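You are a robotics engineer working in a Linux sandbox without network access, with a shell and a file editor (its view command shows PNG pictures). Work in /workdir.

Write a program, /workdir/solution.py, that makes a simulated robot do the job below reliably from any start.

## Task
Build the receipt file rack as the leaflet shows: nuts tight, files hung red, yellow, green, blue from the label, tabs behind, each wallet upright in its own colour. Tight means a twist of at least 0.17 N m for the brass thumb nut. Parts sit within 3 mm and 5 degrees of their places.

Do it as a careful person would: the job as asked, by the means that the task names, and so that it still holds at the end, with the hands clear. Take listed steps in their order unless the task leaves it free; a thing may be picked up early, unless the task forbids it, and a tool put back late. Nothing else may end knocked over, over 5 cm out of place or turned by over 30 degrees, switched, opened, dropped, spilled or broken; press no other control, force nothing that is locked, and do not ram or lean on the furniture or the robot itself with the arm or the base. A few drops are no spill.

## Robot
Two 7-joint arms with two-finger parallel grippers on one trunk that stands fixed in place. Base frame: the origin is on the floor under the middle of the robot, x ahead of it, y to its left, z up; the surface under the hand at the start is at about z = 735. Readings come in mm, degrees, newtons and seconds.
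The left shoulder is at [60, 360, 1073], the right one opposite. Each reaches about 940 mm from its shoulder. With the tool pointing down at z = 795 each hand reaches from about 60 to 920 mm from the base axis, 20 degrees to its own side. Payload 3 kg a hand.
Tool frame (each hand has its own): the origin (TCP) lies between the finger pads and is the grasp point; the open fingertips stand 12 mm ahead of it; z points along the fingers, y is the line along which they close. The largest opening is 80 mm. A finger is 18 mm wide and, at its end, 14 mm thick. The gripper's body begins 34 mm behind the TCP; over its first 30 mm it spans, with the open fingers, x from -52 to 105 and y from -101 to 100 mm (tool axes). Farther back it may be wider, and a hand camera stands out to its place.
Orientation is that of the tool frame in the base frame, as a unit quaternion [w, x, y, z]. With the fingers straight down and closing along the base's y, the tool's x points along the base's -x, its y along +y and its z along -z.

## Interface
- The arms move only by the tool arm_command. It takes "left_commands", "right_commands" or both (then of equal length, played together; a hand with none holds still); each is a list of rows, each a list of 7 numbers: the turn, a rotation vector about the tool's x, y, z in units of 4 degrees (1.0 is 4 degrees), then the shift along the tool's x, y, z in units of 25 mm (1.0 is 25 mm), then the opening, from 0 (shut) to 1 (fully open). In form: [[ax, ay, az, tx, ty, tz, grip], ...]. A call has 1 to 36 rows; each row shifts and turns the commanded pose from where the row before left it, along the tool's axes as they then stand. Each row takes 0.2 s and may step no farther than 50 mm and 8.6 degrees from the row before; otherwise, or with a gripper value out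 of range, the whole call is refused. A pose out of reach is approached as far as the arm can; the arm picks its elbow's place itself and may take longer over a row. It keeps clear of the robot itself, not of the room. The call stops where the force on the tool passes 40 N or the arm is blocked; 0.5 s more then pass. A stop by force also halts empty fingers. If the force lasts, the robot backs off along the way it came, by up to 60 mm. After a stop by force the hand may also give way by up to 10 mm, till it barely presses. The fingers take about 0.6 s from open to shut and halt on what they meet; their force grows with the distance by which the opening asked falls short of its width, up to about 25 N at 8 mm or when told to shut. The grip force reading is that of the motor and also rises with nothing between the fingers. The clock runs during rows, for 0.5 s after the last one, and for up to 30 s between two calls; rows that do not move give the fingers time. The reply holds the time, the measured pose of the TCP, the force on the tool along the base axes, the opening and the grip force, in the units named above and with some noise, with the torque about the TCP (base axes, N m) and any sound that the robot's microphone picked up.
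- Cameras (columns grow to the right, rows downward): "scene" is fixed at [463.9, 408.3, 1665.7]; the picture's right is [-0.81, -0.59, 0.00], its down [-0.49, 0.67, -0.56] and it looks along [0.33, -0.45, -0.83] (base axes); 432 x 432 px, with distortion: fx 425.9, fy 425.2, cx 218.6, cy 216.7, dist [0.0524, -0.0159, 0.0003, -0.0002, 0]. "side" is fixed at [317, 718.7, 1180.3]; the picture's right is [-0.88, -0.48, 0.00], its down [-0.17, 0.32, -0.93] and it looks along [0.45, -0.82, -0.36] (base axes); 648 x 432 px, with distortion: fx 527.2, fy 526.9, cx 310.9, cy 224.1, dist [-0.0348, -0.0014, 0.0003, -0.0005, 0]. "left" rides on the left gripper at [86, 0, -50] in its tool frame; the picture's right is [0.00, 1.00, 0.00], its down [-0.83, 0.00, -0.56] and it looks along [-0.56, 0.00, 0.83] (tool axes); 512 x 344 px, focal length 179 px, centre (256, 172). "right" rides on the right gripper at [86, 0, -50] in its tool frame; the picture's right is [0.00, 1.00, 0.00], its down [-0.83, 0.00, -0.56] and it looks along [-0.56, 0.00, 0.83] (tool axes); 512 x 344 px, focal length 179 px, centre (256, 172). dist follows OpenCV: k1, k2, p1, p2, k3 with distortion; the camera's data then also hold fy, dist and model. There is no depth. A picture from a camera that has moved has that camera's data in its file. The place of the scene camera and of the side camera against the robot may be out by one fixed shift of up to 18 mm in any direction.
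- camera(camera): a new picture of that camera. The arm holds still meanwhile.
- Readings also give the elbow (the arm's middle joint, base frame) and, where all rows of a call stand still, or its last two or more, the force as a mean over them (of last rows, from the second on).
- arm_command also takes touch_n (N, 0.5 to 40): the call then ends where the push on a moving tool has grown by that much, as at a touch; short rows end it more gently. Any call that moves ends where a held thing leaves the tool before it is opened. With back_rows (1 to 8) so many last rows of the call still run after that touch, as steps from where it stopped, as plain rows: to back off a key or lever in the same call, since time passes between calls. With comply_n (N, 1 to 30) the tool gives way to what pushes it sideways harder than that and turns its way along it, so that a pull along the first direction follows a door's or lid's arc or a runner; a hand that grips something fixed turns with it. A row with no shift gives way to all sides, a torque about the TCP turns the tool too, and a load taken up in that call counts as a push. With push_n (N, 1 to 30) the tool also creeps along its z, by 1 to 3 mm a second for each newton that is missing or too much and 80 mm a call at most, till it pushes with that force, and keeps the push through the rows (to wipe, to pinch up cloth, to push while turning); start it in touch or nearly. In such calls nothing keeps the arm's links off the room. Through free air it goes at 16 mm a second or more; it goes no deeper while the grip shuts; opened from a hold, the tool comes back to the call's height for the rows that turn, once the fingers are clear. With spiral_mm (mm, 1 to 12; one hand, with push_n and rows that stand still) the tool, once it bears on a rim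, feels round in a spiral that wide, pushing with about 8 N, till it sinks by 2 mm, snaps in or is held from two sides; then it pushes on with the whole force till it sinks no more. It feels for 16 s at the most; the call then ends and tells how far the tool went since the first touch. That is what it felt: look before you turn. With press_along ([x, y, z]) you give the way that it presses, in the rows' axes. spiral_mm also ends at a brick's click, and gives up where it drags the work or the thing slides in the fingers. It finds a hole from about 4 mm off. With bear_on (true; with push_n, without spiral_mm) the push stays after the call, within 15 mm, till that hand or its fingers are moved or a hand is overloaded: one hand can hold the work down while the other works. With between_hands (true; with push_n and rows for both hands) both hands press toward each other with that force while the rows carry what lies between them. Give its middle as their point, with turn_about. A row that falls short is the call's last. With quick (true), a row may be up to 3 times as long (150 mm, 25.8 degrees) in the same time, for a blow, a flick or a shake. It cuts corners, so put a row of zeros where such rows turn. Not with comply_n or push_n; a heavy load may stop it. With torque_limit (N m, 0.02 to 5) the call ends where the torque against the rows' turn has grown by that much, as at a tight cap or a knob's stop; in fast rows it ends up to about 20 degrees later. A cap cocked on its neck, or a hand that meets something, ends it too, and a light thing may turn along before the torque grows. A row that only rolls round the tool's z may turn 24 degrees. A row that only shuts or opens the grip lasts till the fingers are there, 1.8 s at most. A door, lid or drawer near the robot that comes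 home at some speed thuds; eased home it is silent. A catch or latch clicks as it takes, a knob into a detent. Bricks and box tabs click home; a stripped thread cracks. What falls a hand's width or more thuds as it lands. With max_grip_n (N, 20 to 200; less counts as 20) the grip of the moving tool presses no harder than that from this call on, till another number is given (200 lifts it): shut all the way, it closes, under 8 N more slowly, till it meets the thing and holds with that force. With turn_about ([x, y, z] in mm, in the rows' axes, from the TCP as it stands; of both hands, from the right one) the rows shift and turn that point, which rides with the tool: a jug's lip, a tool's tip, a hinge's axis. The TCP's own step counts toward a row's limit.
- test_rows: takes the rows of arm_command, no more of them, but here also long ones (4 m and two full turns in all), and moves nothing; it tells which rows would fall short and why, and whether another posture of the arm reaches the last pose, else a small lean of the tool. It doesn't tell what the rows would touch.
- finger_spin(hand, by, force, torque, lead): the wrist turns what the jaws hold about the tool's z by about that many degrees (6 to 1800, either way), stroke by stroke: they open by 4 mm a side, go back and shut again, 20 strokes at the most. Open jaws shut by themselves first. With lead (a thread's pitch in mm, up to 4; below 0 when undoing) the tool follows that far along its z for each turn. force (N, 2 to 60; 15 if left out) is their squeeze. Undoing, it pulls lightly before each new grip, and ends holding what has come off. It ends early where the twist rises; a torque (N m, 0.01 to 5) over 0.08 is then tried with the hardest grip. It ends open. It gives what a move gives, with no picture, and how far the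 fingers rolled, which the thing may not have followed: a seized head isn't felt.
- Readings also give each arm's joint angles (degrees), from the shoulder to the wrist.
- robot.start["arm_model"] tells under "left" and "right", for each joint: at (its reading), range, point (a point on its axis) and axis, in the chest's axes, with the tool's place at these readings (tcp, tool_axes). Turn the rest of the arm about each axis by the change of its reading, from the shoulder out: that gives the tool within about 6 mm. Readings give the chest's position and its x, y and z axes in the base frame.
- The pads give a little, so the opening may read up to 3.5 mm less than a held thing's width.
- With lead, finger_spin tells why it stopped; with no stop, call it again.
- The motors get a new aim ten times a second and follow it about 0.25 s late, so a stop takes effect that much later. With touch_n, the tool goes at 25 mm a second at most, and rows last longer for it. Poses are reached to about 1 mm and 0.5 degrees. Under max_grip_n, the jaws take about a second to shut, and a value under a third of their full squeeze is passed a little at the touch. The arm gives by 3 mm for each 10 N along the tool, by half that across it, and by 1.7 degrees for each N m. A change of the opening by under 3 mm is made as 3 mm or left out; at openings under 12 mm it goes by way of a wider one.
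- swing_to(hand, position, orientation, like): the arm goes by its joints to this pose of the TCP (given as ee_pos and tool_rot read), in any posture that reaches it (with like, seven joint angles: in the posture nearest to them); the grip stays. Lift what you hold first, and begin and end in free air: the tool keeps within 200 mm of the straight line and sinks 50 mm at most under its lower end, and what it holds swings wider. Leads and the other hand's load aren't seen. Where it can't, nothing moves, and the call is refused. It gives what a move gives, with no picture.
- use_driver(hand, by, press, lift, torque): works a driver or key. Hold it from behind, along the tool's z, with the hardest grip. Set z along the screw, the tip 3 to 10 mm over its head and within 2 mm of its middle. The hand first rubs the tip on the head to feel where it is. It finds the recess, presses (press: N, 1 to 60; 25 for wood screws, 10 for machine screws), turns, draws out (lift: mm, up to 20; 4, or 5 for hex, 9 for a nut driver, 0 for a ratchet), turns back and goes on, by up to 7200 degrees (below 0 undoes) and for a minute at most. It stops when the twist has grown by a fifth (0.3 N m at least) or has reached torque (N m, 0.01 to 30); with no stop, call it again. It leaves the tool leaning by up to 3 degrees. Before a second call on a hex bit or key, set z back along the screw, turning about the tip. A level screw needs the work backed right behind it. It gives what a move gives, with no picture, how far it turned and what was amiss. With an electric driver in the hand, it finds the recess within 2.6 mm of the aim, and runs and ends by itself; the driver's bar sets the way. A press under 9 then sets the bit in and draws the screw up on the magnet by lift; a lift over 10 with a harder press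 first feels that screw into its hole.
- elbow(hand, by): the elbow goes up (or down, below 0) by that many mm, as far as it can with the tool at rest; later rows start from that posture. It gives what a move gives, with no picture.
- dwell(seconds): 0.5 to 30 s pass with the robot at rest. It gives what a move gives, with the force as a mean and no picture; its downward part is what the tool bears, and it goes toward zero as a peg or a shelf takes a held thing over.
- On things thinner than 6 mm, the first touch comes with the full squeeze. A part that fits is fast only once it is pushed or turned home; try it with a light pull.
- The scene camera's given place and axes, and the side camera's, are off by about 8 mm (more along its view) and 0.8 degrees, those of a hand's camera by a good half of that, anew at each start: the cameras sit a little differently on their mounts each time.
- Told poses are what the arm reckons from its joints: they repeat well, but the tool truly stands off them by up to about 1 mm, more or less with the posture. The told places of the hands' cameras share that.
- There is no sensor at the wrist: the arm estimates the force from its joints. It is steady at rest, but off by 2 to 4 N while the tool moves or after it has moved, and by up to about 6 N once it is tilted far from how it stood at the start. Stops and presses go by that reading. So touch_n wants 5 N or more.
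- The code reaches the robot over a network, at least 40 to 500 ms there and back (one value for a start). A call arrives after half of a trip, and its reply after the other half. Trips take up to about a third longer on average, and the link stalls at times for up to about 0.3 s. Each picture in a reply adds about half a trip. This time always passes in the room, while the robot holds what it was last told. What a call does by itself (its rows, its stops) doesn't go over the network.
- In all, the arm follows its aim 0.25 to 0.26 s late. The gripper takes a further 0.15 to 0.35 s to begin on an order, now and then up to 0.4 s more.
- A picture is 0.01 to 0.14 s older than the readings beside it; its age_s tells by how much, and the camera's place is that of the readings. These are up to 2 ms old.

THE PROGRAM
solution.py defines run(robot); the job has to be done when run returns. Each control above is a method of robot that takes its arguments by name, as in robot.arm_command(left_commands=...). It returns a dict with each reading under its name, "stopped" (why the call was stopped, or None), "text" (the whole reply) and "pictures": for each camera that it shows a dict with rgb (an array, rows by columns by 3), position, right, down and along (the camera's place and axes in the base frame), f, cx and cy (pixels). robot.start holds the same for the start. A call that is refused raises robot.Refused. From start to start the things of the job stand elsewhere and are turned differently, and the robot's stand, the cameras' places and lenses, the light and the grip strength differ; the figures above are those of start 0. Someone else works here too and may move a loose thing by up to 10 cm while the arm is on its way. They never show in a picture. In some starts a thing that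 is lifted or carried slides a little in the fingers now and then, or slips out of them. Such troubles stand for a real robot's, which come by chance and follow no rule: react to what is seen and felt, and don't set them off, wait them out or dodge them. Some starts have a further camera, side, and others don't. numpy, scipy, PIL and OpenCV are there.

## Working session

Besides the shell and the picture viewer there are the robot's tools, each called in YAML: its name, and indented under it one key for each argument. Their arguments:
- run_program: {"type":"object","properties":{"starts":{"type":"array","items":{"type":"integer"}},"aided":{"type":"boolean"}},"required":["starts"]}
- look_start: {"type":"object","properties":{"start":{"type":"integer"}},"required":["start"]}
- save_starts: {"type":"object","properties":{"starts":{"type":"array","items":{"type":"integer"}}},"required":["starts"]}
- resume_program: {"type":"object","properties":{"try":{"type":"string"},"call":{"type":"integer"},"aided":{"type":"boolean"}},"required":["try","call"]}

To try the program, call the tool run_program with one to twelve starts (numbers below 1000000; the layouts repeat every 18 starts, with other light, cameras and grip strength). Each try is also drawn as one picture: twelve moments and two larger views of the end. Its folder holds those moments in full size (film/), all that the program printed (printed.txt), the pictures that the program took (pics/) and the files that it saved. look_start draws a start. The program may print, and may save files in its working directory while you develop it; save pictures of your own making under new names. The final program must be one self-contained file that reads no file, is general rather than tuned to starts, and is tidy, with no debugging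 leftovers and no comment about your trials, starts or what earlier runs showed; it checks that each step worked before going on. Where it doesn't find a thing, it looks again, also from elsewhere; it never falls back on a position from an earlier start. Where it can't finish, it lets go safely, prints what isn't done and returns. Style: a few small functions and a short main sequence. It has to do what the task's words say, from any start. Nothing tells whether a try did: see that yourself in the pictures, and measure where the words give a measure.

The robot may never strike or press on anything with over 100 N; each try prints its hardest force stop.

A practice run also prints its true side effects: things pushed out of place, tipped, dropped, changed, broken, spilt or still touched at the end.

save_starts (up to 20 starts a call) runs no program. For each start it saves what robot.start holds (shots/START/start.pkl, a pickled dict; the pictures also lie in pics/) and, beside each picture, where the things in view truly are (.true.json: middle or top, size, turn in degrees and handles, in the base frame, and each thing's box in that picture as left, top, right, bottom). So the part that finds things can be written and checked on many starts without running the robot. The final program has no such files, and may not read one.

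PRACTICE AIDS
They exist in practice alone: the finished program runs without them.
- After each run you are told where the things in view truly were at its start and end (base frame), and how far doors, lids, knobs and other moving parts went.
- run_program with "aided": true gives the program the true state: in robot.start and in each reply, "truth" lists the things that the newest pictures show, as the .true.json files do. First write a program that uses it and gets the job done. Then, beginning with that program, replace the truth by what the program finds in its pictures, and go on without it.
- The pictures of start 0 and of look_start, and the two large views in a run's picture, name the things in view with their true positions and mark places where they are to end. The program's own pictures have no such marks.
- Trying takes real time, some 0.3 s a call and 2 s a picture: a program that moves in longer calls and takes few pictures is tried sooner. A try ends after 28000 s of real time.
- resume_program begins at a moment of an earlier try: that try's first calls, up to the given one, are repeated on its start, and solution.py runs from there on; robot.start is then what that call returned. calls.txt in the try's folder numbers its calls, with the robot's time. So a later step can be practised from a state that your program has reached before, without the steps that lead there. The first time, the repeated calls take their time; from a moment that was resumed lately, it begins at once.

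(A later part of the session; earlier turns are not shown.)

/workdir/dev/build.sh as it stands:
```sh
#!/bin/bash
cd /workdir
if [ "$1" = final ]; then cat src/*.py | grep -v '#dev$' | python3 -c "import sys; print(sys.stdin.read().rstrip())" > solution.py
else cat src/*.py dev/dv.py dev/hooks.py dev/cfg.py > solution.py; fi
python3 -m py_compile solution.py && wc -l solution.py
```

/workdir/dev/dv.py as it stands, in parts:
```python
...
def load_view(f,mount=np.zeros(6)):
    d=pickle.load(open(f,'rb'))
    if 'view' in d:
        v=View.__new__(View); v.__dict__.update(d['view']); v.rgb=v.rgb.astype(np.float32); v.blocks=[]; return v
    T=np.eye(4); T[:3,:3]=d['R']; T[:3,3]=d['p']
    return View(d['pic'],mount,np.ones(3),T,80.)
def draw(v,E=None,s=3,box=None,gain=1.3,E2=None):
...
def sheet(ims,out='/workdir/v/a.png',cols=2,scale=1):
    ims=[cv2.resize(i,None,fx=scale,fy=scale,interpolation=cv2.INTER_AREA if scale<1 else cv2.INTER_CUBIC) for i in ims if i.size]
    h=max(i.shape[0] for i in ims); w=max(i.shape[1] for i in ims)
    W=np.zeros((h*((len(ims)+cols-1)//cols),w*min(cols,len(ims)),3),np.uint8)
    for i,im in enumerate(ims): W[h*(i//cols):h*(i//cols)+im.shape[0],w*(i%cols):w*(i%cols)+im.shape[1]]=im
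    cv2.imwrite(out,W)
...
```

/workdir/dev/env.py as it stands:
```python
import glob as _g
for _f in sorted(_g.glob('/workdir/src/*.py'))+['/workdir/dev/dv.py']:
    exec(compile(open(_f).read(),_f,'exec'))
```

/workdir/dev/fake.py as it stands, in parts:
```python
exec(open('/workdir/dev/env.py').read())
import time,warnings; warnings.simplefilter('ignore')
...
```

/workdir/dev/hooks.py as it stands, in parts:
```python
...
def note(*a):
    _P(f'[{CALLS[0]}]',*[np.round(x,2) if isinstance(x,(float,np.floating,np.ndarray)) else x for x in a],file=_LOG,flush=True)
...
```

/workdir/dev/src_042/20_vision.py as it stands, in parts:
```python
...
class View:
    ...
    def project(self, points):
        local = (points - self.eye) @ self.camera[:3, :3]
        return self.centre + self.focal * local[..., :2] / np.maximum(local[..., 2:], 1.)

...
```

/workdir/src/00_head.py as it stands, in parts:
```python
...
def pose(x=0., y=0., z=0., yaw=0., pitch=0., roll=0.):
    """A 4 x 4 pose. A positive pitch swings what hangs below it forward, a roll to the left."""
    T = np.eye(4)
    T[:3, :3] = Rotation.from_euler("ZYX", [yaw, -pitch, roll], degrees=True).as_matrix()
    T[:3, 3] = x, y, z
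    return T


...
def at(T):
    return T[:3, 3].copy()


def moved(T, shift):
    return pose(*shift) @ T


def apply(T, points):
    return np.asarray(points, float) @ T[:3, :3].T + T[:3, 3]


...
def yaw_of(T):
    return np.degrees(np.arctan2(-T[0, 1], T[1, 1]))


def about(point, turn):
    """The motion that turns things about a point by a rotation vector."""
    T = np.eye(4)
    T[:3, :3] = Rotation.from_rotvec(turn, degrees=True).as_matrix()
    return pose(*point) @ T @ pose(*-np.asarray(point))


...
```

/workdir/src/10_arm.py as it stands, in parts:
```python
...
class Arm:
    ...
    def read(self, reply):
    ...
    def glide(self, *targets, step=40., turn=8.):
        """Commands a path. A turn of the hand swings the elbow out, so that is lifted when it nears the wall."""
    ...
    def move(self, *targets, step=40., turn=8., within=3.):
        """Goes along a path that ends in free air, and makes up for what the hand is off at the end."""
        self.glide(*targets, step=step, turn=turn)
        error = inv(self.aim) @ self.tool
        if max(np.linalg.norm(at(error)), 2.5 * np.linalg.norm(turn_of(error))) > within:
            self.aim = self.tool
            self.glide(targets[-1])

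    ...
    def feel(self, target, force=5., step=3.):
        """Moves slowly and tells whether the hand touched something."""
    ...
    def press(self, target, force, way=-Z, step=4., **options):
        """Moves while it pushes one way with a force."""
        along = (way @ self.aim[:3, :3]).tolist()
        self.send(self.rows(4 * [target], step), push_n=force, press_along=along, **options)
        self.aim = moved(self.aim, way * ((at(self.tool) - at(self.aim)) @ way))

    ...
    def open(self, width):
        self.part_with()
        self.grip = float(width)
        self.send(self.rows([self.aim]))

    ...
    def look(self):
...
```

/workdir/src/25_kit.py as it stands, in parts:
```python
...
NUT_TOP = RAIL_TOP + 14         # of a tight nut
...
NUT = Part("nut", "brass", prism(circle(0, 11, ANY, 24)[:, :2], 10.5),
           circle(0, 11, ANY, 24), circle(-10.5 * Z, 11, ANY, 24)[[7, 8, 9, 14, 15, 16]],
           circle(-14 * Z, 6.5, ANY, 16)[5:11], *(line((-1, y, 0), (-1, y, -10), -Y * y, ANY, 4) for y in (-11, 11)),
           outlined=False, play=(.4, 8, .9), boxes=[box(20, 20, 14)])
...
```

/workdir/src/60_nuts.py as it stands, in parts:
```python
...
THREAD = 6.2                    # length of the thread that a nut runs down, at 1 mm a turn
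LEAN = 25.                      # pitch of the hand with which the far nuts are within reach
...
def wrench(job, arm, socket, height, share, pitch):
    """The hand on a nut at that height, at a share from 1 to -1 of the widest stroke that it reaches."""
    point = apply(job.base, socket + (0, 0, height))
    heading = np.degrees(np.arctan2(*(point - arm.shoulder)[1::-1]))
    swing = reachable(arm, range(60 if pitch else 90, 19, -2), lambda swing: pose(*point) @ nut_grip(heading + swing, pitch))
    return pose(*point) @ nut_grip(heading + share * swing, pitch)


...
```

View /workdir/v/a.png

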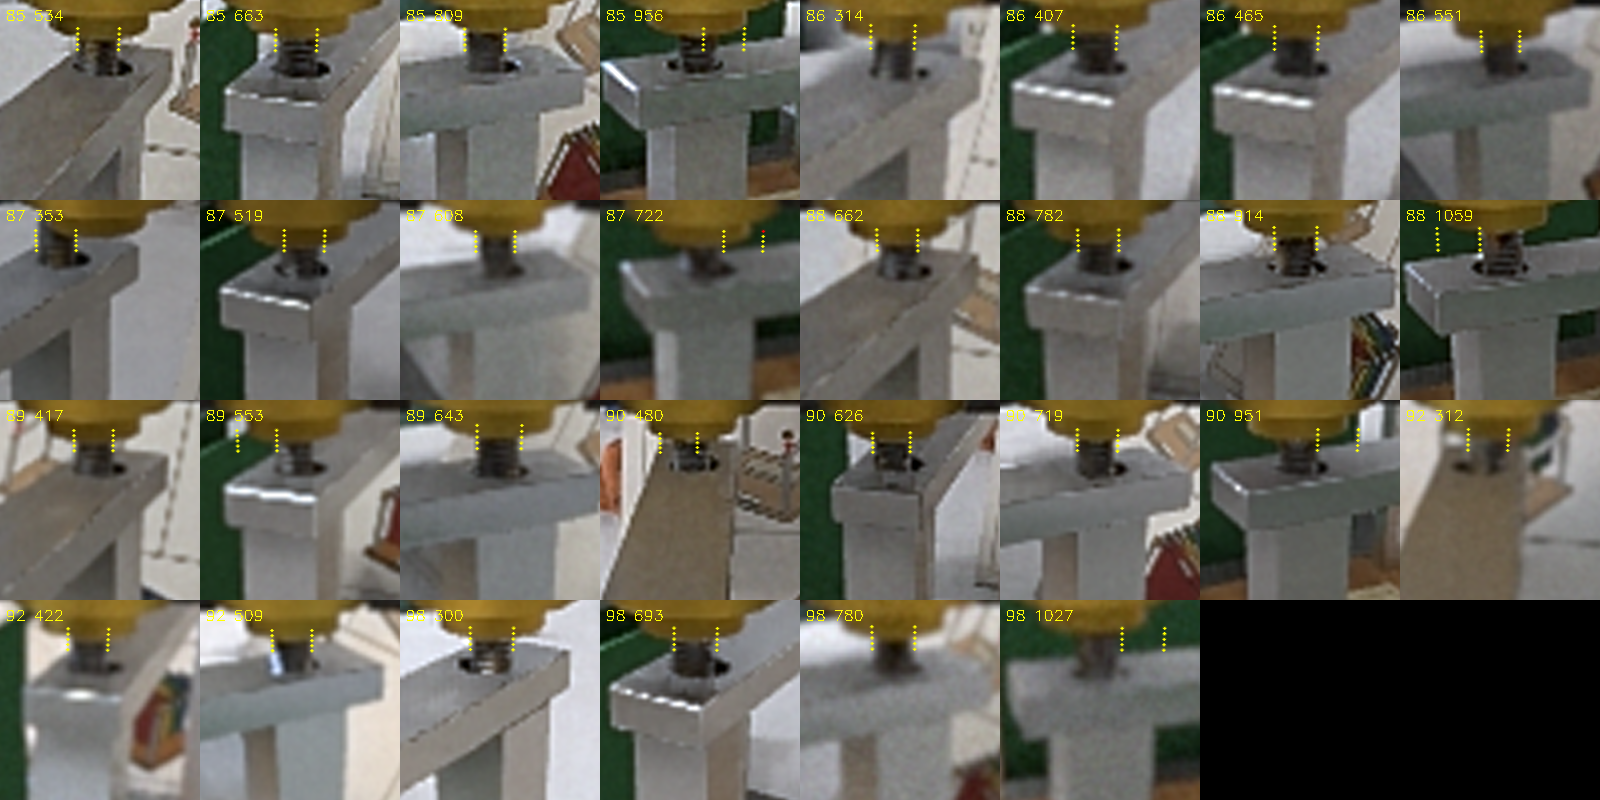

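```bash
cd /workdir; sed -n '/^40[0-9] /p' runs/054_start86/elbow.txt; cat runs/054_start86/calls.txt | sed -n '400,414p' | cut -c1-150; cat > dev/cfg.py <<'E'
RESUME='054_start86/ck_11'; AT=404; FIRST='-'; VERBOSE=True
def experiment(job):
    mode=int(open('/workdir/dev/mode.txt').read()); open('/workdir/dev/mode.txt','w').write(str(mode+1)); note('mode',mode)
    job.part=NUT; job.base=pose(771.61,13.42,765.99,.06); arm=job.left; arm.grip=0.
    socket=NEAR_LEFT; stud=socket+(-1.43,-1.18,0); slid=-.17
    def hold(height, share):
        return moved(wrench(job, arm, stud, NUT_TOP + THREAD + height, share, LEAN), (0, 0, slid))
    arm.aim=hold(5,.8)
    arm.feel(hold(-2,.8),5,2); arm.look()
    if mode!=1:
        arm.press(about(at(arm.aim), Z * (yaw_of(hold(0, -1)) - yaw_of(arm.aim))) @ arm.aim, 6); arm.look()
    if mode==2:
        arm.glide(moved(arm.aim, socket - stud), step=2); arm.look(); arm.open(32); arm.look()
    else:
        arm.glide(moved(arm.aim,(0,0,6)),step=2); arm.look()
E
echo 0 > dev/mode.txt; dev/build.sh dev
```

```text
400 l [688. 119. 944. -21.  25.   0.] elbow [ 222.  237. 1329.] j [ 47.  25. -26. 116.  28.  18. -19.]
401 l [688. 119. 944. -21.  25.   0.] elbow [ 222.  237. 1329.] j [ 47.  25. -26. 116.  28.  18. -19.]
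403 l [688. 119. 935.  27.  25.   1.] elbow [ 188.  144. 1282.] j [ 75.  41. -56. 110.  22.  31.  40.]
404 l [688. 118. 935.  27.  25.  -0.] elbow [ 188.  146. 1283.] j [ 75.  40. -55. 111.  23.  30.  40.]
405 l [688. 118. 931.  27.  25.  -0.] elbow [ 190.  145. 1282.] j [ 74.  41. -54. 111.  23.  30.  40.]
406 l [688. 118. 931.  27.  25.  -0.] elbow [ 190.  145. 1282.] j [ 74.  41. -54. 111.  23.  30.  40.]
408 l [689. 118. 931. -81.  25.  -0.] elbow [ 268.  302. 1318.] j [ 14.  27.   4. 106.  33.  40. -88.]
409 l [690. 120. 931. -81.  25.  -0.] elbow [ 269.  303. 1317.] j [ 14.  27.   4. 106.  33.  40. -88.]
400 675.9 s arm_command
401 676.8 s arm_command
402 677.0 s camera
403 679.2 s arm_command
404 680.0 s arm_command
405 681.8 s arm_command
406 682.7 s arm_command
407 682.9 s camera
408 687.0 s arm_command
409 687.9 s arm_command
410 689.6 s arm_command
411 691.8 s arm_command
412 692.7 s arm_command
413 692.8 s camera
414 693.1 s camera
1894 solution.py
```

resume_program:
  try: "054_start86"
  call: 404
  aided: true

```text
start 86: the program ran to its end; ended at 691 s after 10 calls; force stops 0; side effects: fr nut3 is still touched; picture: runs/055_start86/film.png
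truly, at the start (base frame, mm): granite weight middle [673.0, -292.0, 759.0], turned 99.0 degrees; square post middle [720.0, -168.0, 826.0], turned -90.0 degrees; square post middle [775.0, -168.0, 826.0], turned -90.0 degrees; square post middle [830.0, -168.0, 826.0], turned -90.0 degrees; square post middle [885.0, -168.0, 826.0], turned -90.0 degrees; file rail middle [610.0, 14.0, 755.0], turned -90.0 degrees; file rail middle [657.0, 14.0, 755.0], turned -90.0 degrees; red receipt file middle [795.0, 287.0, 817.0], turned 0.0 degrees; red paper wallet middle [810.0, -283.0, 812.0], turned 0.0 degrees; yellow receipt file middle [795.0, 419.0, 817.0], turned 0.0 degrees; yellow paper wallet middle [810.0, -387.0, 812.0], turned 0.0 degrees; green receipt file middle [795.0, 221.0, 817.0], turned 0.0 degrees; green paper wallet middle [810.0, -231.0, 812.0], turned 0.0 degrees; blue receipt file middle [795.0, 353.0, 817.0], turned 0.0 degrees; blue paper wallet middle [810.0, -335.0, 812.0], turned 0.0 degrees; brass thumb nut middle [630.0, 379.0, 751.0], turned -90.0 degrees
truly, at the end (base frame, mm): granite weight middle [802.0, 12.0, 765.0], turned -90.0 degrees; square post middle [854.0, 119.0, 832.0], turned -92.0 degrees; square post middle [689.0, 118.0, 832.0], turned -92.0 degrees; square post middle [690.0, -93.0, 832.0], turned -90.0 degrees; square post middle [854.0, -93.0, 832.0], turned -90.0 degrees; file rail middle [772.0, -93.0, 905.0], turned -180.0 degrees; file rail middle [772.0, 118.0, 905.0], turned 1.0 degrees; red receipt file middle [795.0, 287.0, 817.0], turned 0.0 degrees; red paper wallet middle [810.0, -283.0, 812.0], turned 0.0 degrees; yellow receipt file middle [795.0, 419.0, 817.0], turned 0.0 degrees; yellow paper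 wallet middle [810.0, -387.0, 812.0], turned 0.0 degrees; green receipt file middle [795.0, 221.0, 817.0], turned 0.0 degrees; green paper wallet middle [810.0, -231.0, 812.0], turned 0.0 degrees; blue receipt file middle [795.0, 353.0, 817.0], turned 0.0 degrees; blue paper wallet middle [810.0, -335.0, 812.0], turned 0.0 degrees; brass thumb nut middle [630.0, 379.0, 751.0], turned -90.0 degrees
```

```bash
cd /workdir; cat runs/055_start86/log.txt | cut -c1-200; cat > /tmp/z.py <<'E'
exec(open('/workdir/dev/env.py').read())
ims=[]
for run in sys.argv[1:]:
  for f in sorted(glob.glob(f'/workdir/runs/{run}*/v*.pkl'),key=lambda f:int(f.split('/v')[-1][:-4])):
        v=load_view(f); p=apply(v.tool,(0,0,14)); u=v.project(p)
        im=draw(v,None,4)[::-1,::-1]
        x,y=(u*4).astype(int)
        im=np.ascontiguousarray(im[max(0,y-160):y+140,x-130:x+130][::-1,::-1]); cv2.putText(im,f'{run} {v.call}',(5,20),0,.6,(0,255,255),1); ims.append(im)
sheet(ims,cols=6)
E
python3 /tmp/z.py 055
```

```text
[404] mode 0
[405]   l 4 touch_n=5 at [688.7  118.1  930.86] err [ 0.68 -0.03  2.32] [-0.4 -0.  -0. ] f [1.5 0.8 0.5] t [-0.38  0.32  0.09] w 21.4 row 4 (left hand): TOUCH; the commanded pose now lies on the
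[406]   l 1  at [688.7  118.1  930.86] err [ 0.63 -0.05  0.  ] [-0.4 -0.  -0. ] f [1.4 0.8 0.4] t [-0.38  0.33  0.09] w 21.4 
[408]   l 17 push_n=6 at [688.9  119.1  930.96] err [0.83 0.95 0.1 ] [-0.4 -0.1  0.1] f [3.  0.3 4.6] t [-0.12  0.36 -0.19] w 21.4 
[409]   l 1  at [688.9  119.   930.96] err [0.83 0.85 0.  ] [-0.4 -0.1  0.1] f [3.2 0.3 4.4] t [-0.13  0.37 -0.19] w 21.4 
[411]   l 3  at [688.3  118.3  934.36] err [ 0.24  0.13 -2.55] [-0.4  0.1  0.3] f [3.7 0.2 0.6] t [-0.17  0.39 -0.3 ] w 21.4 
[412]   l 1  at [688.3  118.3  934.16] err [ 0.24  0.13 -2.75] [-0.4  0.1  0.3] f [3.7 0.2 0.6] t [-0.16  0.4  -0.3 ] w 21.4 
[414]   r 1  at [ 480.38 -349.64 1039.59] err [ 0.  -0.1 -0.1] [ 0.  0. -0.] f [-0.1  0.   0.9] t [-0.01 -0.04 -0.01] w 29.8 
[414] == checkpoint end call 414 t 691.4
```

View /workdir/v/a.png

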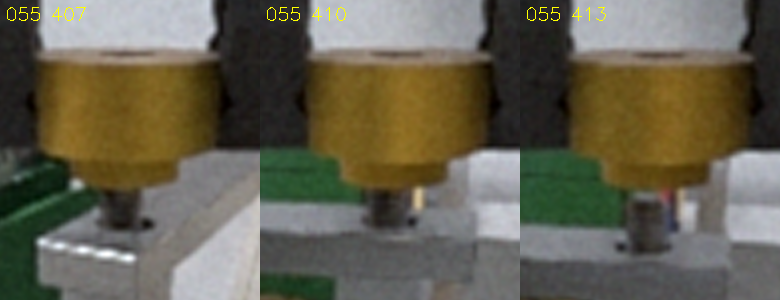

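```bash
cd /workdir; cat > dev/cfg.py <<'E'
RESUME='054_start86/ck_11'; AT=404; FIRST='-'; VERBOSE=True
def experiment(job):
    mode=int(open('/workdir/dev/mode.txt').read()); open('/workdir/dev/mode.txt','w').write(str(mode+1)); note('mode',mode)
    job.part=NUT; job.base=pose(771.61,13.42,765.99,.06); arm=job.left; arm.grip=0.
    dx,dy,lean,force=[(1.2,.6,0,6),(0,0,0,14),(0,0,2.5,6),(0,0,-2.5,6),(1.2,-.6,0,6),(0,1.2,0,6)][mode]
    socket=NEAR_LEFT; stud=socket+(-1.43+dx,-1.18+dy,0); slid=-.17
    def hold(height, share):
        return moved(wrench(job, arm, stud, NUT_TOP + THREAD + height, share, LEAN+lean), (0, 0, slid))
    arm.move(hold(5,.8),within=1)
    arm.feel(hold(-2,.8),5,2); arm.look()
    arm.press(about(at(arm.aim), Z * (yaw_of(hold(0, -1)) - yaw_of(arm.aim))) @ arm.aim, force); arm.look()
    arm.aim=arm.tool; arm.glide(moved(arm.aim,(0,0,5)),step=2); arm.look()
E
echo 0 > dev/mode.txt; dev/build.sh dev
```

```text
1891 solution.py
```

resume_program:
  try: "054_start86"
  call: 404

```text
start 86: the program ran to its end; ended at 694 s after 12 calls; force stops 0; side effects: fr nut3 is still touched; picture: runs/056_start86/film.png
truly, at the start (base frame, mm): granite weight middle [673.0, -292.0, 759.0], turned 99.0 degrees; square post middle [720.0, -168.0, 826.0], turned -90.0 degrees; square post middle [775.0, -168.0, 826.0], turned -90.0 degrees; square post middle [830.0, -168.0, 826.0], turned -90.0 degrees; square post middle [885.0, -168.0, 826.0], turned -90.0 degrees; file rail middle [610.0, 14.0, 755.0], turned -90.0 degrees; file rail middle [657.0, 14.0, 755.0], turned -90.0 degrees; red receipt file middle [795.0, 287.0, 817.0], turned 0.0 degrees; red paper wallet middle [810.0, -283.0, 812.0], turned 0.0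 degrees; yellow receipt file middle [795.0, 419.0, 817.0], turned 0.0 degrees; yellow paper wallet middle [810.0, -387.0, 812.0], turned 0.0 degrees; green receipt file middle [795.0, 221.0, 817.0], turned 0.0 degrees; green paper wallet middle [810.0, -231.0, 812.0], turned 0.0 degrees; blue receipt file middle [795.0, 353.0, 817.0], turned 0.0 degrees; blue paper wallet middle [810.0, -335.0, 812.0], turned 0.0 degrees; brass thumb nut middle [630.0, 379.0, 751.0], turned -90.0 degrees
truly, at the end (base frame, mm): granite weight middle [802.0, 12.0, 765.0], turned -90.0 degrees; square post middle [854.0, 119.0, 833.0], turned -92.0 degrees; square post middle [690.0, 119.0, 835.0], turned -92.0 degrees; square post middle [690.0, -93.0, 832.0], turned -90.0 degrees; square post middle [854.0, -93.0, 832.0], turned -90.0 degrees; file rail middle [772.0, -93.0, 905.0], turned -180.0 degrees; file rail middle [773.0, 119.0, 907.0], turned 1.0 degrees; red receipt file middle [795.0, 287.0, 817.0], turned 0.0 degrees; red paper wallet middle [810.0, -283.0, 812.0], turned 0.0 degrees; yellow receipt file middle [795.0, 419.0, 817.0], turned 0.0 degrees; yellow paper wallet middle [810.0, -387.0, 812.0], turned 0.0 degrees; green receipt file middle [795.0, 221.0, 817.0], turned 0.0 degrees; green paper wallet middle [810.0, -231.0, 812.0], turned 0.0 degrees; blue receipt file middle [795.0, 353.0, 817.0], turned 0.0 degrees; blue paper wallet middle [810.0, -335.0, 812.0], turned 0.0 degrees; brass thumb nut middle [630.0, 379.0, 751.0], turned -90.0 degrees
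```

resume_program:
  try: "054_start86"
  call: 404

```text
start 86: the program ran to its end; ended at 692 s after 11 calls; force stops 0; side effects: fr nut3 is still touched; picture: runs/057_start86/film.png
truly, at the start (base frame, mm): granite weight middle [673.0, -292.0, 759.0], turned 99.0 degrees; square post middle [720.0, -168.0, 826.0], turned -90.0 degrees; square post middle [775.0, -168.0, 826.0], turned -90.0 degrees; square post middle [830.0, -168.0, 826.0], turned -90.0 degrees; square post middle [885.0, -168.0, 826.0], turned -90.0 degrees; file rail middle [610.0, 14.0, 755.0], turned -90.0 degrees; file rail middle [657.0, 14.0, 755.0], turned -90.0 degrees; red receipt file middle [795.0, 287.0, 817.0], turned 0.0 degrees; red paper wallet middle [810.0, -283.0, 812.0], turned 0.0 degrees; yellow receipt file middle [795.0, 419.0, 817.0], turned 0.0 degrees; yellow paper wallet middle [810.0, -387.0, 812.0], turned 0.0 degrees; green receipt file middle [795.0, 221.0, 817.0], turned 0.0 degrees; green paper wallet middle [810.0, -231.0, 812.0], turned 0.0 degrees; blue receipt file middle [795.0, 353.0, 817.0], turned 0.0 degrees; blue paper wallet middle [810.0, -335.0, 812.0], turned 0.0 degrees; brass thumb nut middle [630.0, 379.0, 751.0], turned -90.0 degrees
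truly, at the end (base frame, mm): granite weight middle [802.0, 12.0, 765.0], turned -90.0 degrees; square post middle [854.0, 119.0, 832.0], turned -92.0 degrees; square post middle [690.0, 117.0, 832.0], turned -91.0 degrees; square post middle [690.0, -93.0, 832.0], turned -90.0 degrees; square post middle [854.0, -93.0, 832.0], turned -90.0 degrees; file rail middle [772.0, -93.0, 905.0], turned -180.0 degrees; file rail middle [772.0, 118.0, 905.0], turned 2.0 degrees; red receipt file middle [795.0, 287.0, 817.0], turned 0.0 degrees; red paper wallet middle [810.0, -283.0, 812.0], turned 0.0 degrees; yellow receipt file middle [795.0, 419.0, 817.0], turned 0.0 degrees; yellow paper wallet middle [810.0, -387.0, 812.0], turned 0.0 degrees; green receipt file middle [795.0, 221.0, 817.0], turned 0.0 degrees; green paper wallet middle [810.0, -231.0, 812.0], turned 0.0 degrees; blue receipt file middle [795.0, 353.0, 817.0], turned 0.0 degrees; blue paper wallet middle [810.0, -335.0, 812.0], turned 0.0 degrees; brass thumb nut middle [630.0, 379.0, 751.0], turned -90.0 degrees
```

resume_program:
  try: "054_start86"
  call: 404

```text
start 86: the program ran to its end; ended at 693 s after 11 calls; force stops 0; side effects: fr nut3 is still touched; picture: runs/058_start86/film.png
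truly, at the start (base frame, mm): granite weight middle [673.0, -292.0, 759.0], turned 99.0 degrees; square post middle [720.0, -168.0, 826.0], turned -90.0 degrees; square post middle [775.0, -168.0, 826.0], turned -90.0 degrees; square post middle [830.0, -168.0, 826.0], turned -90.0 degrees; square post middle [885.0, -168.0, 826.0], turned -90.0 degrees; file rail middle [610.0, 14.0, 755.0], turned -90.0 degrees; file rail middle [657.0, 14.0, 755.0], turned -90.0 degrees; red receipt file middle [795.0, 287.0, 817.0], turned 0.0 degrees; red paper wallet middle [810.0, -283.0, 812.0], turned 0.0 degrees; yellow receipt file middle [795.0, 419.0, 817.0], turned 0.0 degrees; yellow paper wallet middle [810.0, -387.0, 812.0], turned 0.0 degrees; green receipt file middle [795.0, 221.0, 817.0], turned 0.0 degrees; green paper wallet middle [810.0, -231.0, 812.0], turned 0.0 degrees; blue receipt file middle [795.0, 353.0, 817.0], turned 0.0 degrees; blue paper wallet middle [810.0, -335.0, 812.0], turned 0.0 degrees; brass thumb nut middle [630.0, 379.0, 751.0], turned -90.0 degrees
truly, at the end (base frame, mm): granite weight middle [802.0, 12.0, 765.0], turned -90.0 degrees; square post middle [854.0, 119.0, 834.0], turned -92.0 degrees; square post middle [689.0, 119.0, 834.0], turned -93.0 degrees; square post middle [690.0, -93.0, 832.0], turned -90.0 degrees; square post middle [854.0, -93.0, 832.0], turned -90.0 degrees; file rail middle [772.0, -93.0, 905.0], turned -180.0 degrees; file rail middle [772.0, 119.0, 906.0], turned 1.0 degrees; red receipt file middle [795.0, 287.0, 817.0], turned 0.0 degrees; red paper wallet middle [810.0, -283.0, 812.0], turned 0.0 degrees; yellow receipt file middle [795.0, 419.0, 817.0], turned 0.0 degrees; yellow paper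 wallet middle [810.0, -387.0, 812.0], turned 0.0 degrees; green receipt file middle [795.0, 221.0, 817.0], turned 0.0 degrees; green paper wallet middle [810.0, -231.0, 812.0], turned 0.0 degrees; blue receipt file middle [795.0, 353.0, 817.0], turned 0.0 degrees; blue paper wallet middle [810.0, -335.0, 812.0], turned 0.0 degrees; brass thumb nut middle [630.0, 379.0, 751.0], turned -90.0 degrees
```

resume_program:
  try: "054_start86"
  call: 404

```text
start 86: the program ran to its end; ended at 693 s after 11 calls; force stops 0; side effects: fr nut3 is still touched; picture: runs/059_start86/film.png
truly, at the start (base frame, mm): granite weight middle [673.0, -292.0, 759.0], turned 99.0 degrees; square post middle [720.0, -168.0, 826.0], turned -90.0 degrees; square post middle [775.0, -168.0, 826.0], turned -90.0 degrees; square post middle [830.0, -168.0, 826.0], turned -90.0 degrees; square post middle [885.0, -168.0, 826.0], turned -90.0 degrees; file rail middle [610.0, 14.0, 755.0], turned -90.0 degrees; file rail middle [657.0, 14.0, 755.0], turned -90.0 degrees; red receipt file middle [795.0, 287.0, 817.0], turned 0.0 degrees; red paper wallet middle [810.0, -283.0, 812.0], turned 0.0 degrees; yellow receipt file middle [795.0, 419.0, 817.0], turned 0.0 degrees; yellow paper wallet middle [810.0, -387.0, 812.0], turned 0.0 degrees; green receipt file middle [795.0, 221.0, 817.0], turned 0.0 degrees; green paper wallet middle [810.0, -231.0, 812.0], turned 0.0 degrees; blue receipt file middle [795.0, 353.0, 817.0], turned 0.0 degrees; blue paper wallet middle [810.0, -335.0, 812.0], turned 0.0 degrees; brass thumb nut middle [630.0, 379.0, 751.0], turned -90.0 degrees
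truly, at the end (base frame, mm): granite weight middle [802.0, 12.0, 765.0], turned -90.0 degrees; square post middle [854.0, 119.0, 832.0], turned -92.0 degrees; square post middle [689.0, 118.0, 832.0], turned -92.0 degrees; square post middle [690.0, -93.0, 832.0], turned -90.0 degrees; square post middle [854.0, -93.0, 832.0], turned -90.0 degrees; file rail middle [772.0, -93.0, 905.0], turned -180.0 degrees; file rail middle [772.0, 119.0, 905.0], turned 1.0 degrees; red receipt file middle [795.0, 287.0, 817.0], turned 0.0 degrees; red paper wallet middle [810.0, -283.0, 812.0], turned 0.0 degrees; yellow receipt file middle [795.0, 419.0, 817.0], turned 0.0 degrees; yellow paper wallet middle [810.0, -387.0, 812.0], turned 0.0 degrees; green receipt file middle [795.0, 221.0, 817.0], turned 0.0 degrees; green paper wallet middle [810.0, -231.0, 812.0], turned 0.0 degrees; blue receipt file middle [795.0, 353.0, 817.0], turned 0.0 degrees; blue paper wallet middle [810.0, -335.0, 812.0], turned 0.0 degrees; brass thumb nut middle [630.0, 379.0, 751.0], turned -90.0 degrees
```

```bash
cd /workdir; for r in 056 057 058 059; do grep -E "mode|touch_n|push_n| l 3 " runs/${r}*/log.txt | cut -c1-150; done; python3 /tmp/z.py 056 057 058 059
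```

```text
[404] mode 0
[407]   l 4 touch_n=5 at [689.6  118.5  929.96] err [ 0.37 -0.26  1.41] [0.2 0.1 0.5] f [2.  0.2 1.5] t [-0.45  0.4   0.11] w 21.4 
[410]   l 17 push_n=6 at [689.7  119.3  929.56] err [0.47 0.54 1.01] [ 0.2 -0.2  0.5] f [ 3.6 -0.3  6.2] t [ 0.1   0.28 -0.17] w 21.4 
[413]   l 3  at [689.8  118.7  931.96] err [ 0.12 -0.59 -2.57] [ 0.4  0.3 -0.1] f [ 3.9 -0.3 -0.7] t [ 0.05  0.19 -0.19] w 21.4 
[404] mode 1
[406]   l 4 touch_n=5 at [688.6  118.   930.96] err [ 0.57 -0.15  2.45] [-0.4  0.  -0. ] f [1.8 0.8 0.2] t [-0.39  0.38  0.03] w 21.4 row 4 (left hand
[409]   l 17 push_n=14 at [689.6  118.9  929.66] err [ 1.53  0.74 -1.3 ] [-0.1 -0.1  0.2] f [ 3.8  0.2 12.5] t [-0.02  0.54 -0.25] w 21.1 
[412]   l 3  at [688.6  119.   929.86] err [-0.99  0.19 -4.77] [-0.1 -0.3 -0. ] f [3.4 0.  5.9] t [ 0.03  0.48 -0.26] w 21.1 
[404] mode 2
[406]   l 4 touch_n=5 at [688.8  118.8  929.96] err [0.7  0.61 1.45] [0.2 0.3 0. ] f [1.6 1.  0.9] t [-0.37  0.47  0.14] w 21.4 row 4 (left hand): TOU
[409]   l 17 push_n=6 at [689.3  119.4  929.86] err [ 1.23  1.24 -0.1 ] [-0.  -0.1  0. ] f [ 4.4 -0.2  5.8] t [ 0.05  0.43 -0.29] w 21.4 
[412]   l 3  at [688.5  118.9  930.76] err [-0.79 -0.4  -4.06] [ 0.2 -0.3  0.2] f [ 6.1  0.1 -1.7] t [ 0.05  0.35 -0.37] w 21.4 
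[404] mode 3
[406]   l 4 touch_n=5 at [688.4  119.   930.86] err [0.36 0.84 2.31] [-0.2 -0.3 -0. ] f [1.8 0.2 4.4] t [-0.21  0.43  0.1 ] w 21.4 
[409]   l 17 push_n=6 at [688.8  119.   930.86] err [0.76 0.84 2.31] [-0.2 -0.1  0.2] f [ 5.8 -0.2  6.2] t [-0.09  0.49 -0.18] w 21.4 
[412]   l 3  at [688.4  119.   932.36] err [-0.39 -0.03 -3.48] [0.3 0.4 0. ] f [ 4.2 -0.2  0.5] t [-0.07  0.49 -0.21] w 21.4 
```

View /workdir/v/a.png

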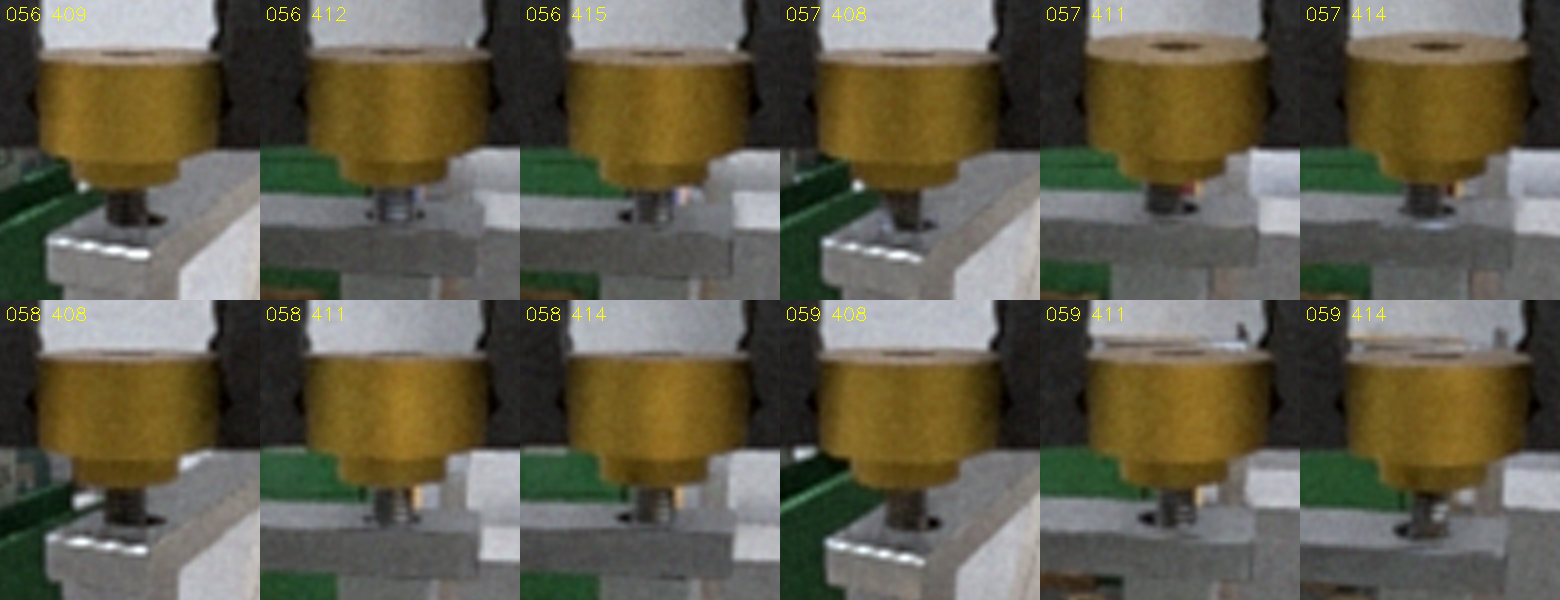

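```bash
cd /workdir; cat > dev/cfg.py <<'E'
RESUME='054_start86/ck_11'; AT=404; FIRST='-'; VERBOSE=True
def experiment(job):
    mode=int(open('/workdir/dev/mode.txt').read()); open('/workdir/dev/mode.txt','w').write(str(mode+1)); note('mode',mode)
    job.part=NUT; job.base=pose(771.61,13.42,765.99,.06); arm=job.left; arm.grip=0.
    dx,dy,turn=[(1.4,1.,0),(1.4,1.,16)][mode]
    socket=NEAR_LEFT; stud=socket+(-1.43+dx,-1.18+dy,0); slid=-.17
    def hold(height, share):
        return moved(wrench(job, arm, stud, NUT_TOP + THREAD + height, share, LEAN), (0, 0, slid))
    arm.move(hold(5,0),within=1)
    arm.feel(hold(-2,0),5,2)
    if turn: arm.press(about(at(arm.aim), -Z * turn) @ arm.aim, 6)
    arm.look()
    arm.glide(moved(arm.aim,(0,0,7)),step=2); arm.look()
E
echo 0 > dev/mode.txt; dev/build.sh dev
```

```text
1892 solution.py
```

resume_program:
  try: "054_start86"
  call: 404

```text
start 86: the program ran to its end; ended at 688 s after 8 calls; force stops 0; side effects: fr nut3 is still touched; picture: runs/060_start86/film.png
truly, at the start (base frame, mm): granite weight middle [673.0, -292.0, 759.0], turned 99.0 degrees; square post middle [720.0, -168.0, 826.0], turned -90.0 degrees; square post middle [775.0, -168.0, 826.0], turned -90.0 degrees; square post middle [830.0, -168.0, 826.0], turned -90.0 degrees; square post middle [885.0, -168.0, 826.0], turned -90.0 degrees; file rail middle [610.0, 14.0, 755.0], turned -90.0 degrees; file rail middle [657.0, 14.0, 755.0], turned -90.0 degrees; red receipt file middle [795.0, 287.0, 817.0], turned 0.0 degrees; red paper wallet middle [810.0, -283.0, 812.0], turned 0.0 degrees; yellow receipt file middle [795.0, 419.0, 817.0], turned 0.0 degrees; yellow paper wallet middle [810.0, -387.0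, 812.0], turned 0.0 degrees; green receipt file middle [795.0, 221.0, 817.0], turned 0.0 degrees; green paper wallet middle [810.0, -231.0, 812.0], turned 0.0 degrees; blue receipt file middle [795.0, 353.0, 817.0], turned 0.0 degrees; blue paper wallet middle [810.0, -335.0, 812.0], turned 0.0 degrees; brass thumb nut middle [630.0, 379.0, 751.0], turned -90.0 degrees
truly, at the end (base frame, mm): granite weight middle [802.0, 12.0, 765.0], turned -90.0 degrees; square post middle [854.0, 119.0, 832.0], turned -92.0 degrees; square post middle [690.0, 119.0, 832.0], turned -91.0 degrees; square post middle [690.0, -93.0, 832.0], turned -90.0 degrees; square post middle [854.0, -93.0, 832.0], turned -90.0 degrees; file rail middle [772.0, -93.0, 905.0], turned -180.0 degrees; file rail middle [771.0, 119.0, 905.0], turned 1.0 degrees; red receipt file middle [795.0, 287.0, 817.0], turned 0.0 degrees; red paper wallet middle [810.0, -283.0, 812.0], turned 0.0 degrees; yellow receipt file middle [795.0, 419.0, 817.0], turned 0.0 degrees; yellow paper wallet middle [810.0, -387.0, 812.0], turned 0.0 degrees; green receipt file middle [795.0, 221.0, 817.0], turned 0.0 degrees; green paper wallet middle [810.0, -231.0, 812.0], turned 0.0 degrees; blue receipt file middle [795.0, 353.0, 817.0], turned 0.0 degrees; blue paper wallet middle [810.0, -335.0, 812.0], turned 0.0 degrees; brass thumb nut middle [630.0, 379.0, 751.0], turned -90.0 degrees
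```

resume_program:
  try: "054_start86"
  call: 404

```text
start 86: the program ran to its end; ended at 691 s after 9 calls; force stops 0; side effects: fr nut3 is still touched; picture: runs/061_start86/film.png
truly, at the start (base frame, mm): granite weight middle [673.0, -292.0, 759.0], turned 99.0 degrees; square post middle [720.0, -168.0, 826.0], turned -90.0 degrees; square post middle [775.0, -168.0, 826.0], turned -90.0 degrees; square post middle [830.0, -168.0, 826.0], turned -90.0 degrees; square post middle [885.0, -168.0, 826.0], turned -90.0 degrees; file rail middle [610.0, 14.0, 755.0], turned -90.0 degrees; file rail middle [657.0, 14.0, 755.0], turned -90.0 degrees; red receipt file middle [795.0, 287.0, 817.0], turned 0.0 degrees; red paper wallet middle [810.0, -283.0, 812.0], turned 0.0 degrees; yellow receipt file middle [795.0, 419.0, 817.0], turned 0.0 degrees; yellow paper wallet middle [810.0, -387.0, 812.0], turned 0.0 degrees; green receipt file middle [795.0, 221.0, 817.0], turned 0.0 degrees; green paper wallet middle [810.0, -231.0, 812.0], turned 0.0 degrees; blue receipt file middle [795.0, 353.0, 817.0], turned 0.0 degrees; blue paper wallet middle [810.0, -335.0, 812.0], turned 0.0 degrees; brass thumb nut middle [630.0, 379.0, 751.0], turned -90.0 degrees
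truly, at the end (base frame, mm): granite weight middle [802.0, 12.0, 765.0], turned -90.0 degrees; square post middle [854.0, 119.0, 835.0], turned -92.0 degrees; square post middle [690.0, 119.0, 836.0], turned -91.0 degrees; square post middle [690.0, -93.0, 832.0], turned -90.0 degrees; square post middle [854.0, -93.0, 832.0], turned -90.0 degrees; file rail middle [772.0, -93.0, 905.0], turned -180.0 degrees; file rail middle [772.0, 119.0, 908.0], turned 1.0 degrees; red receipt file middle [795.0, 287.0, 817.0], turned 0.0 degrees; red paper wallet middle [810.0, -283.0, 812.0], turned 0.0 degrees; yellow receipt file middle [795.0, 419.0, 817.0], turned 0.0 degrees; yellow paper wallet middle [810.0, -387.0, 812.0], turned 0.0 degrees; green receipt file middle [795.0, 221.0, 817.0], turned 0.0 degrees; green paper wallet middle [810.0, -231.0, 812.0], turned 0.0 degrees; blue receipt file middle [795.0, 353.0, 817.0], turned 0.0 degrees; blue paper wallet middle [810.0, -335.0, 812.0], turned 0.0 degrees; brass thumb nut middle [630.0, 379.0, 751.0], turned -90.0 degrees
```

```bash
cd /workdir; for r in 060 061; do grep -E "mode|touch_n|push_n| l 4 " runs/${r}*/log.txt | cut -c1-150; done; python3 /tmp/z.py 060 061
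```

```text
[404] mode 0
[406]   l 4 touch_n=5 at [689.7  119.8  929.96] err [0.26 0.66 1.49] [ 0.  -0.3  0.1] f [ 2.1 -0.9  2.1] t [-0.27  0.4   0.13] w 21.4 
[409]   l 4  at [689.8  119.8  935.06] err [ 0.31  0.68 -0.39] [ 0.1 -0.1  0. ] f [ 2.2  0.1 -0.7] t [-0.33  0.38 -0.01] w 21.4 
[404] mode 1
[406]   l 4 touch_n=5 at [689.7  119.8  929.96] err [0.26 0.66 1.49] [ 0.  -0.3  0.1] f [ 2.1 -0.9  2.1] t [-0.27  0.4   0.13] w 21.4 
[407]   l 5 push_n=6 at [689.8  119.6  929.86] err [0.36 0.46 1.39] [-0.1 -0.2  0.4] f [3.4 1.6 5.7] t [-0.35  0.31 -0.11] w 21.4 
[410]   l 4  at [690.2  119.4  933.26] err [ 0.71  0.29 -3.58] [-0.1 -0.2  0.4] f [ 4.6  1.5 -2.2] t [-0.44  0.45 -0.18] w 21.4 
```

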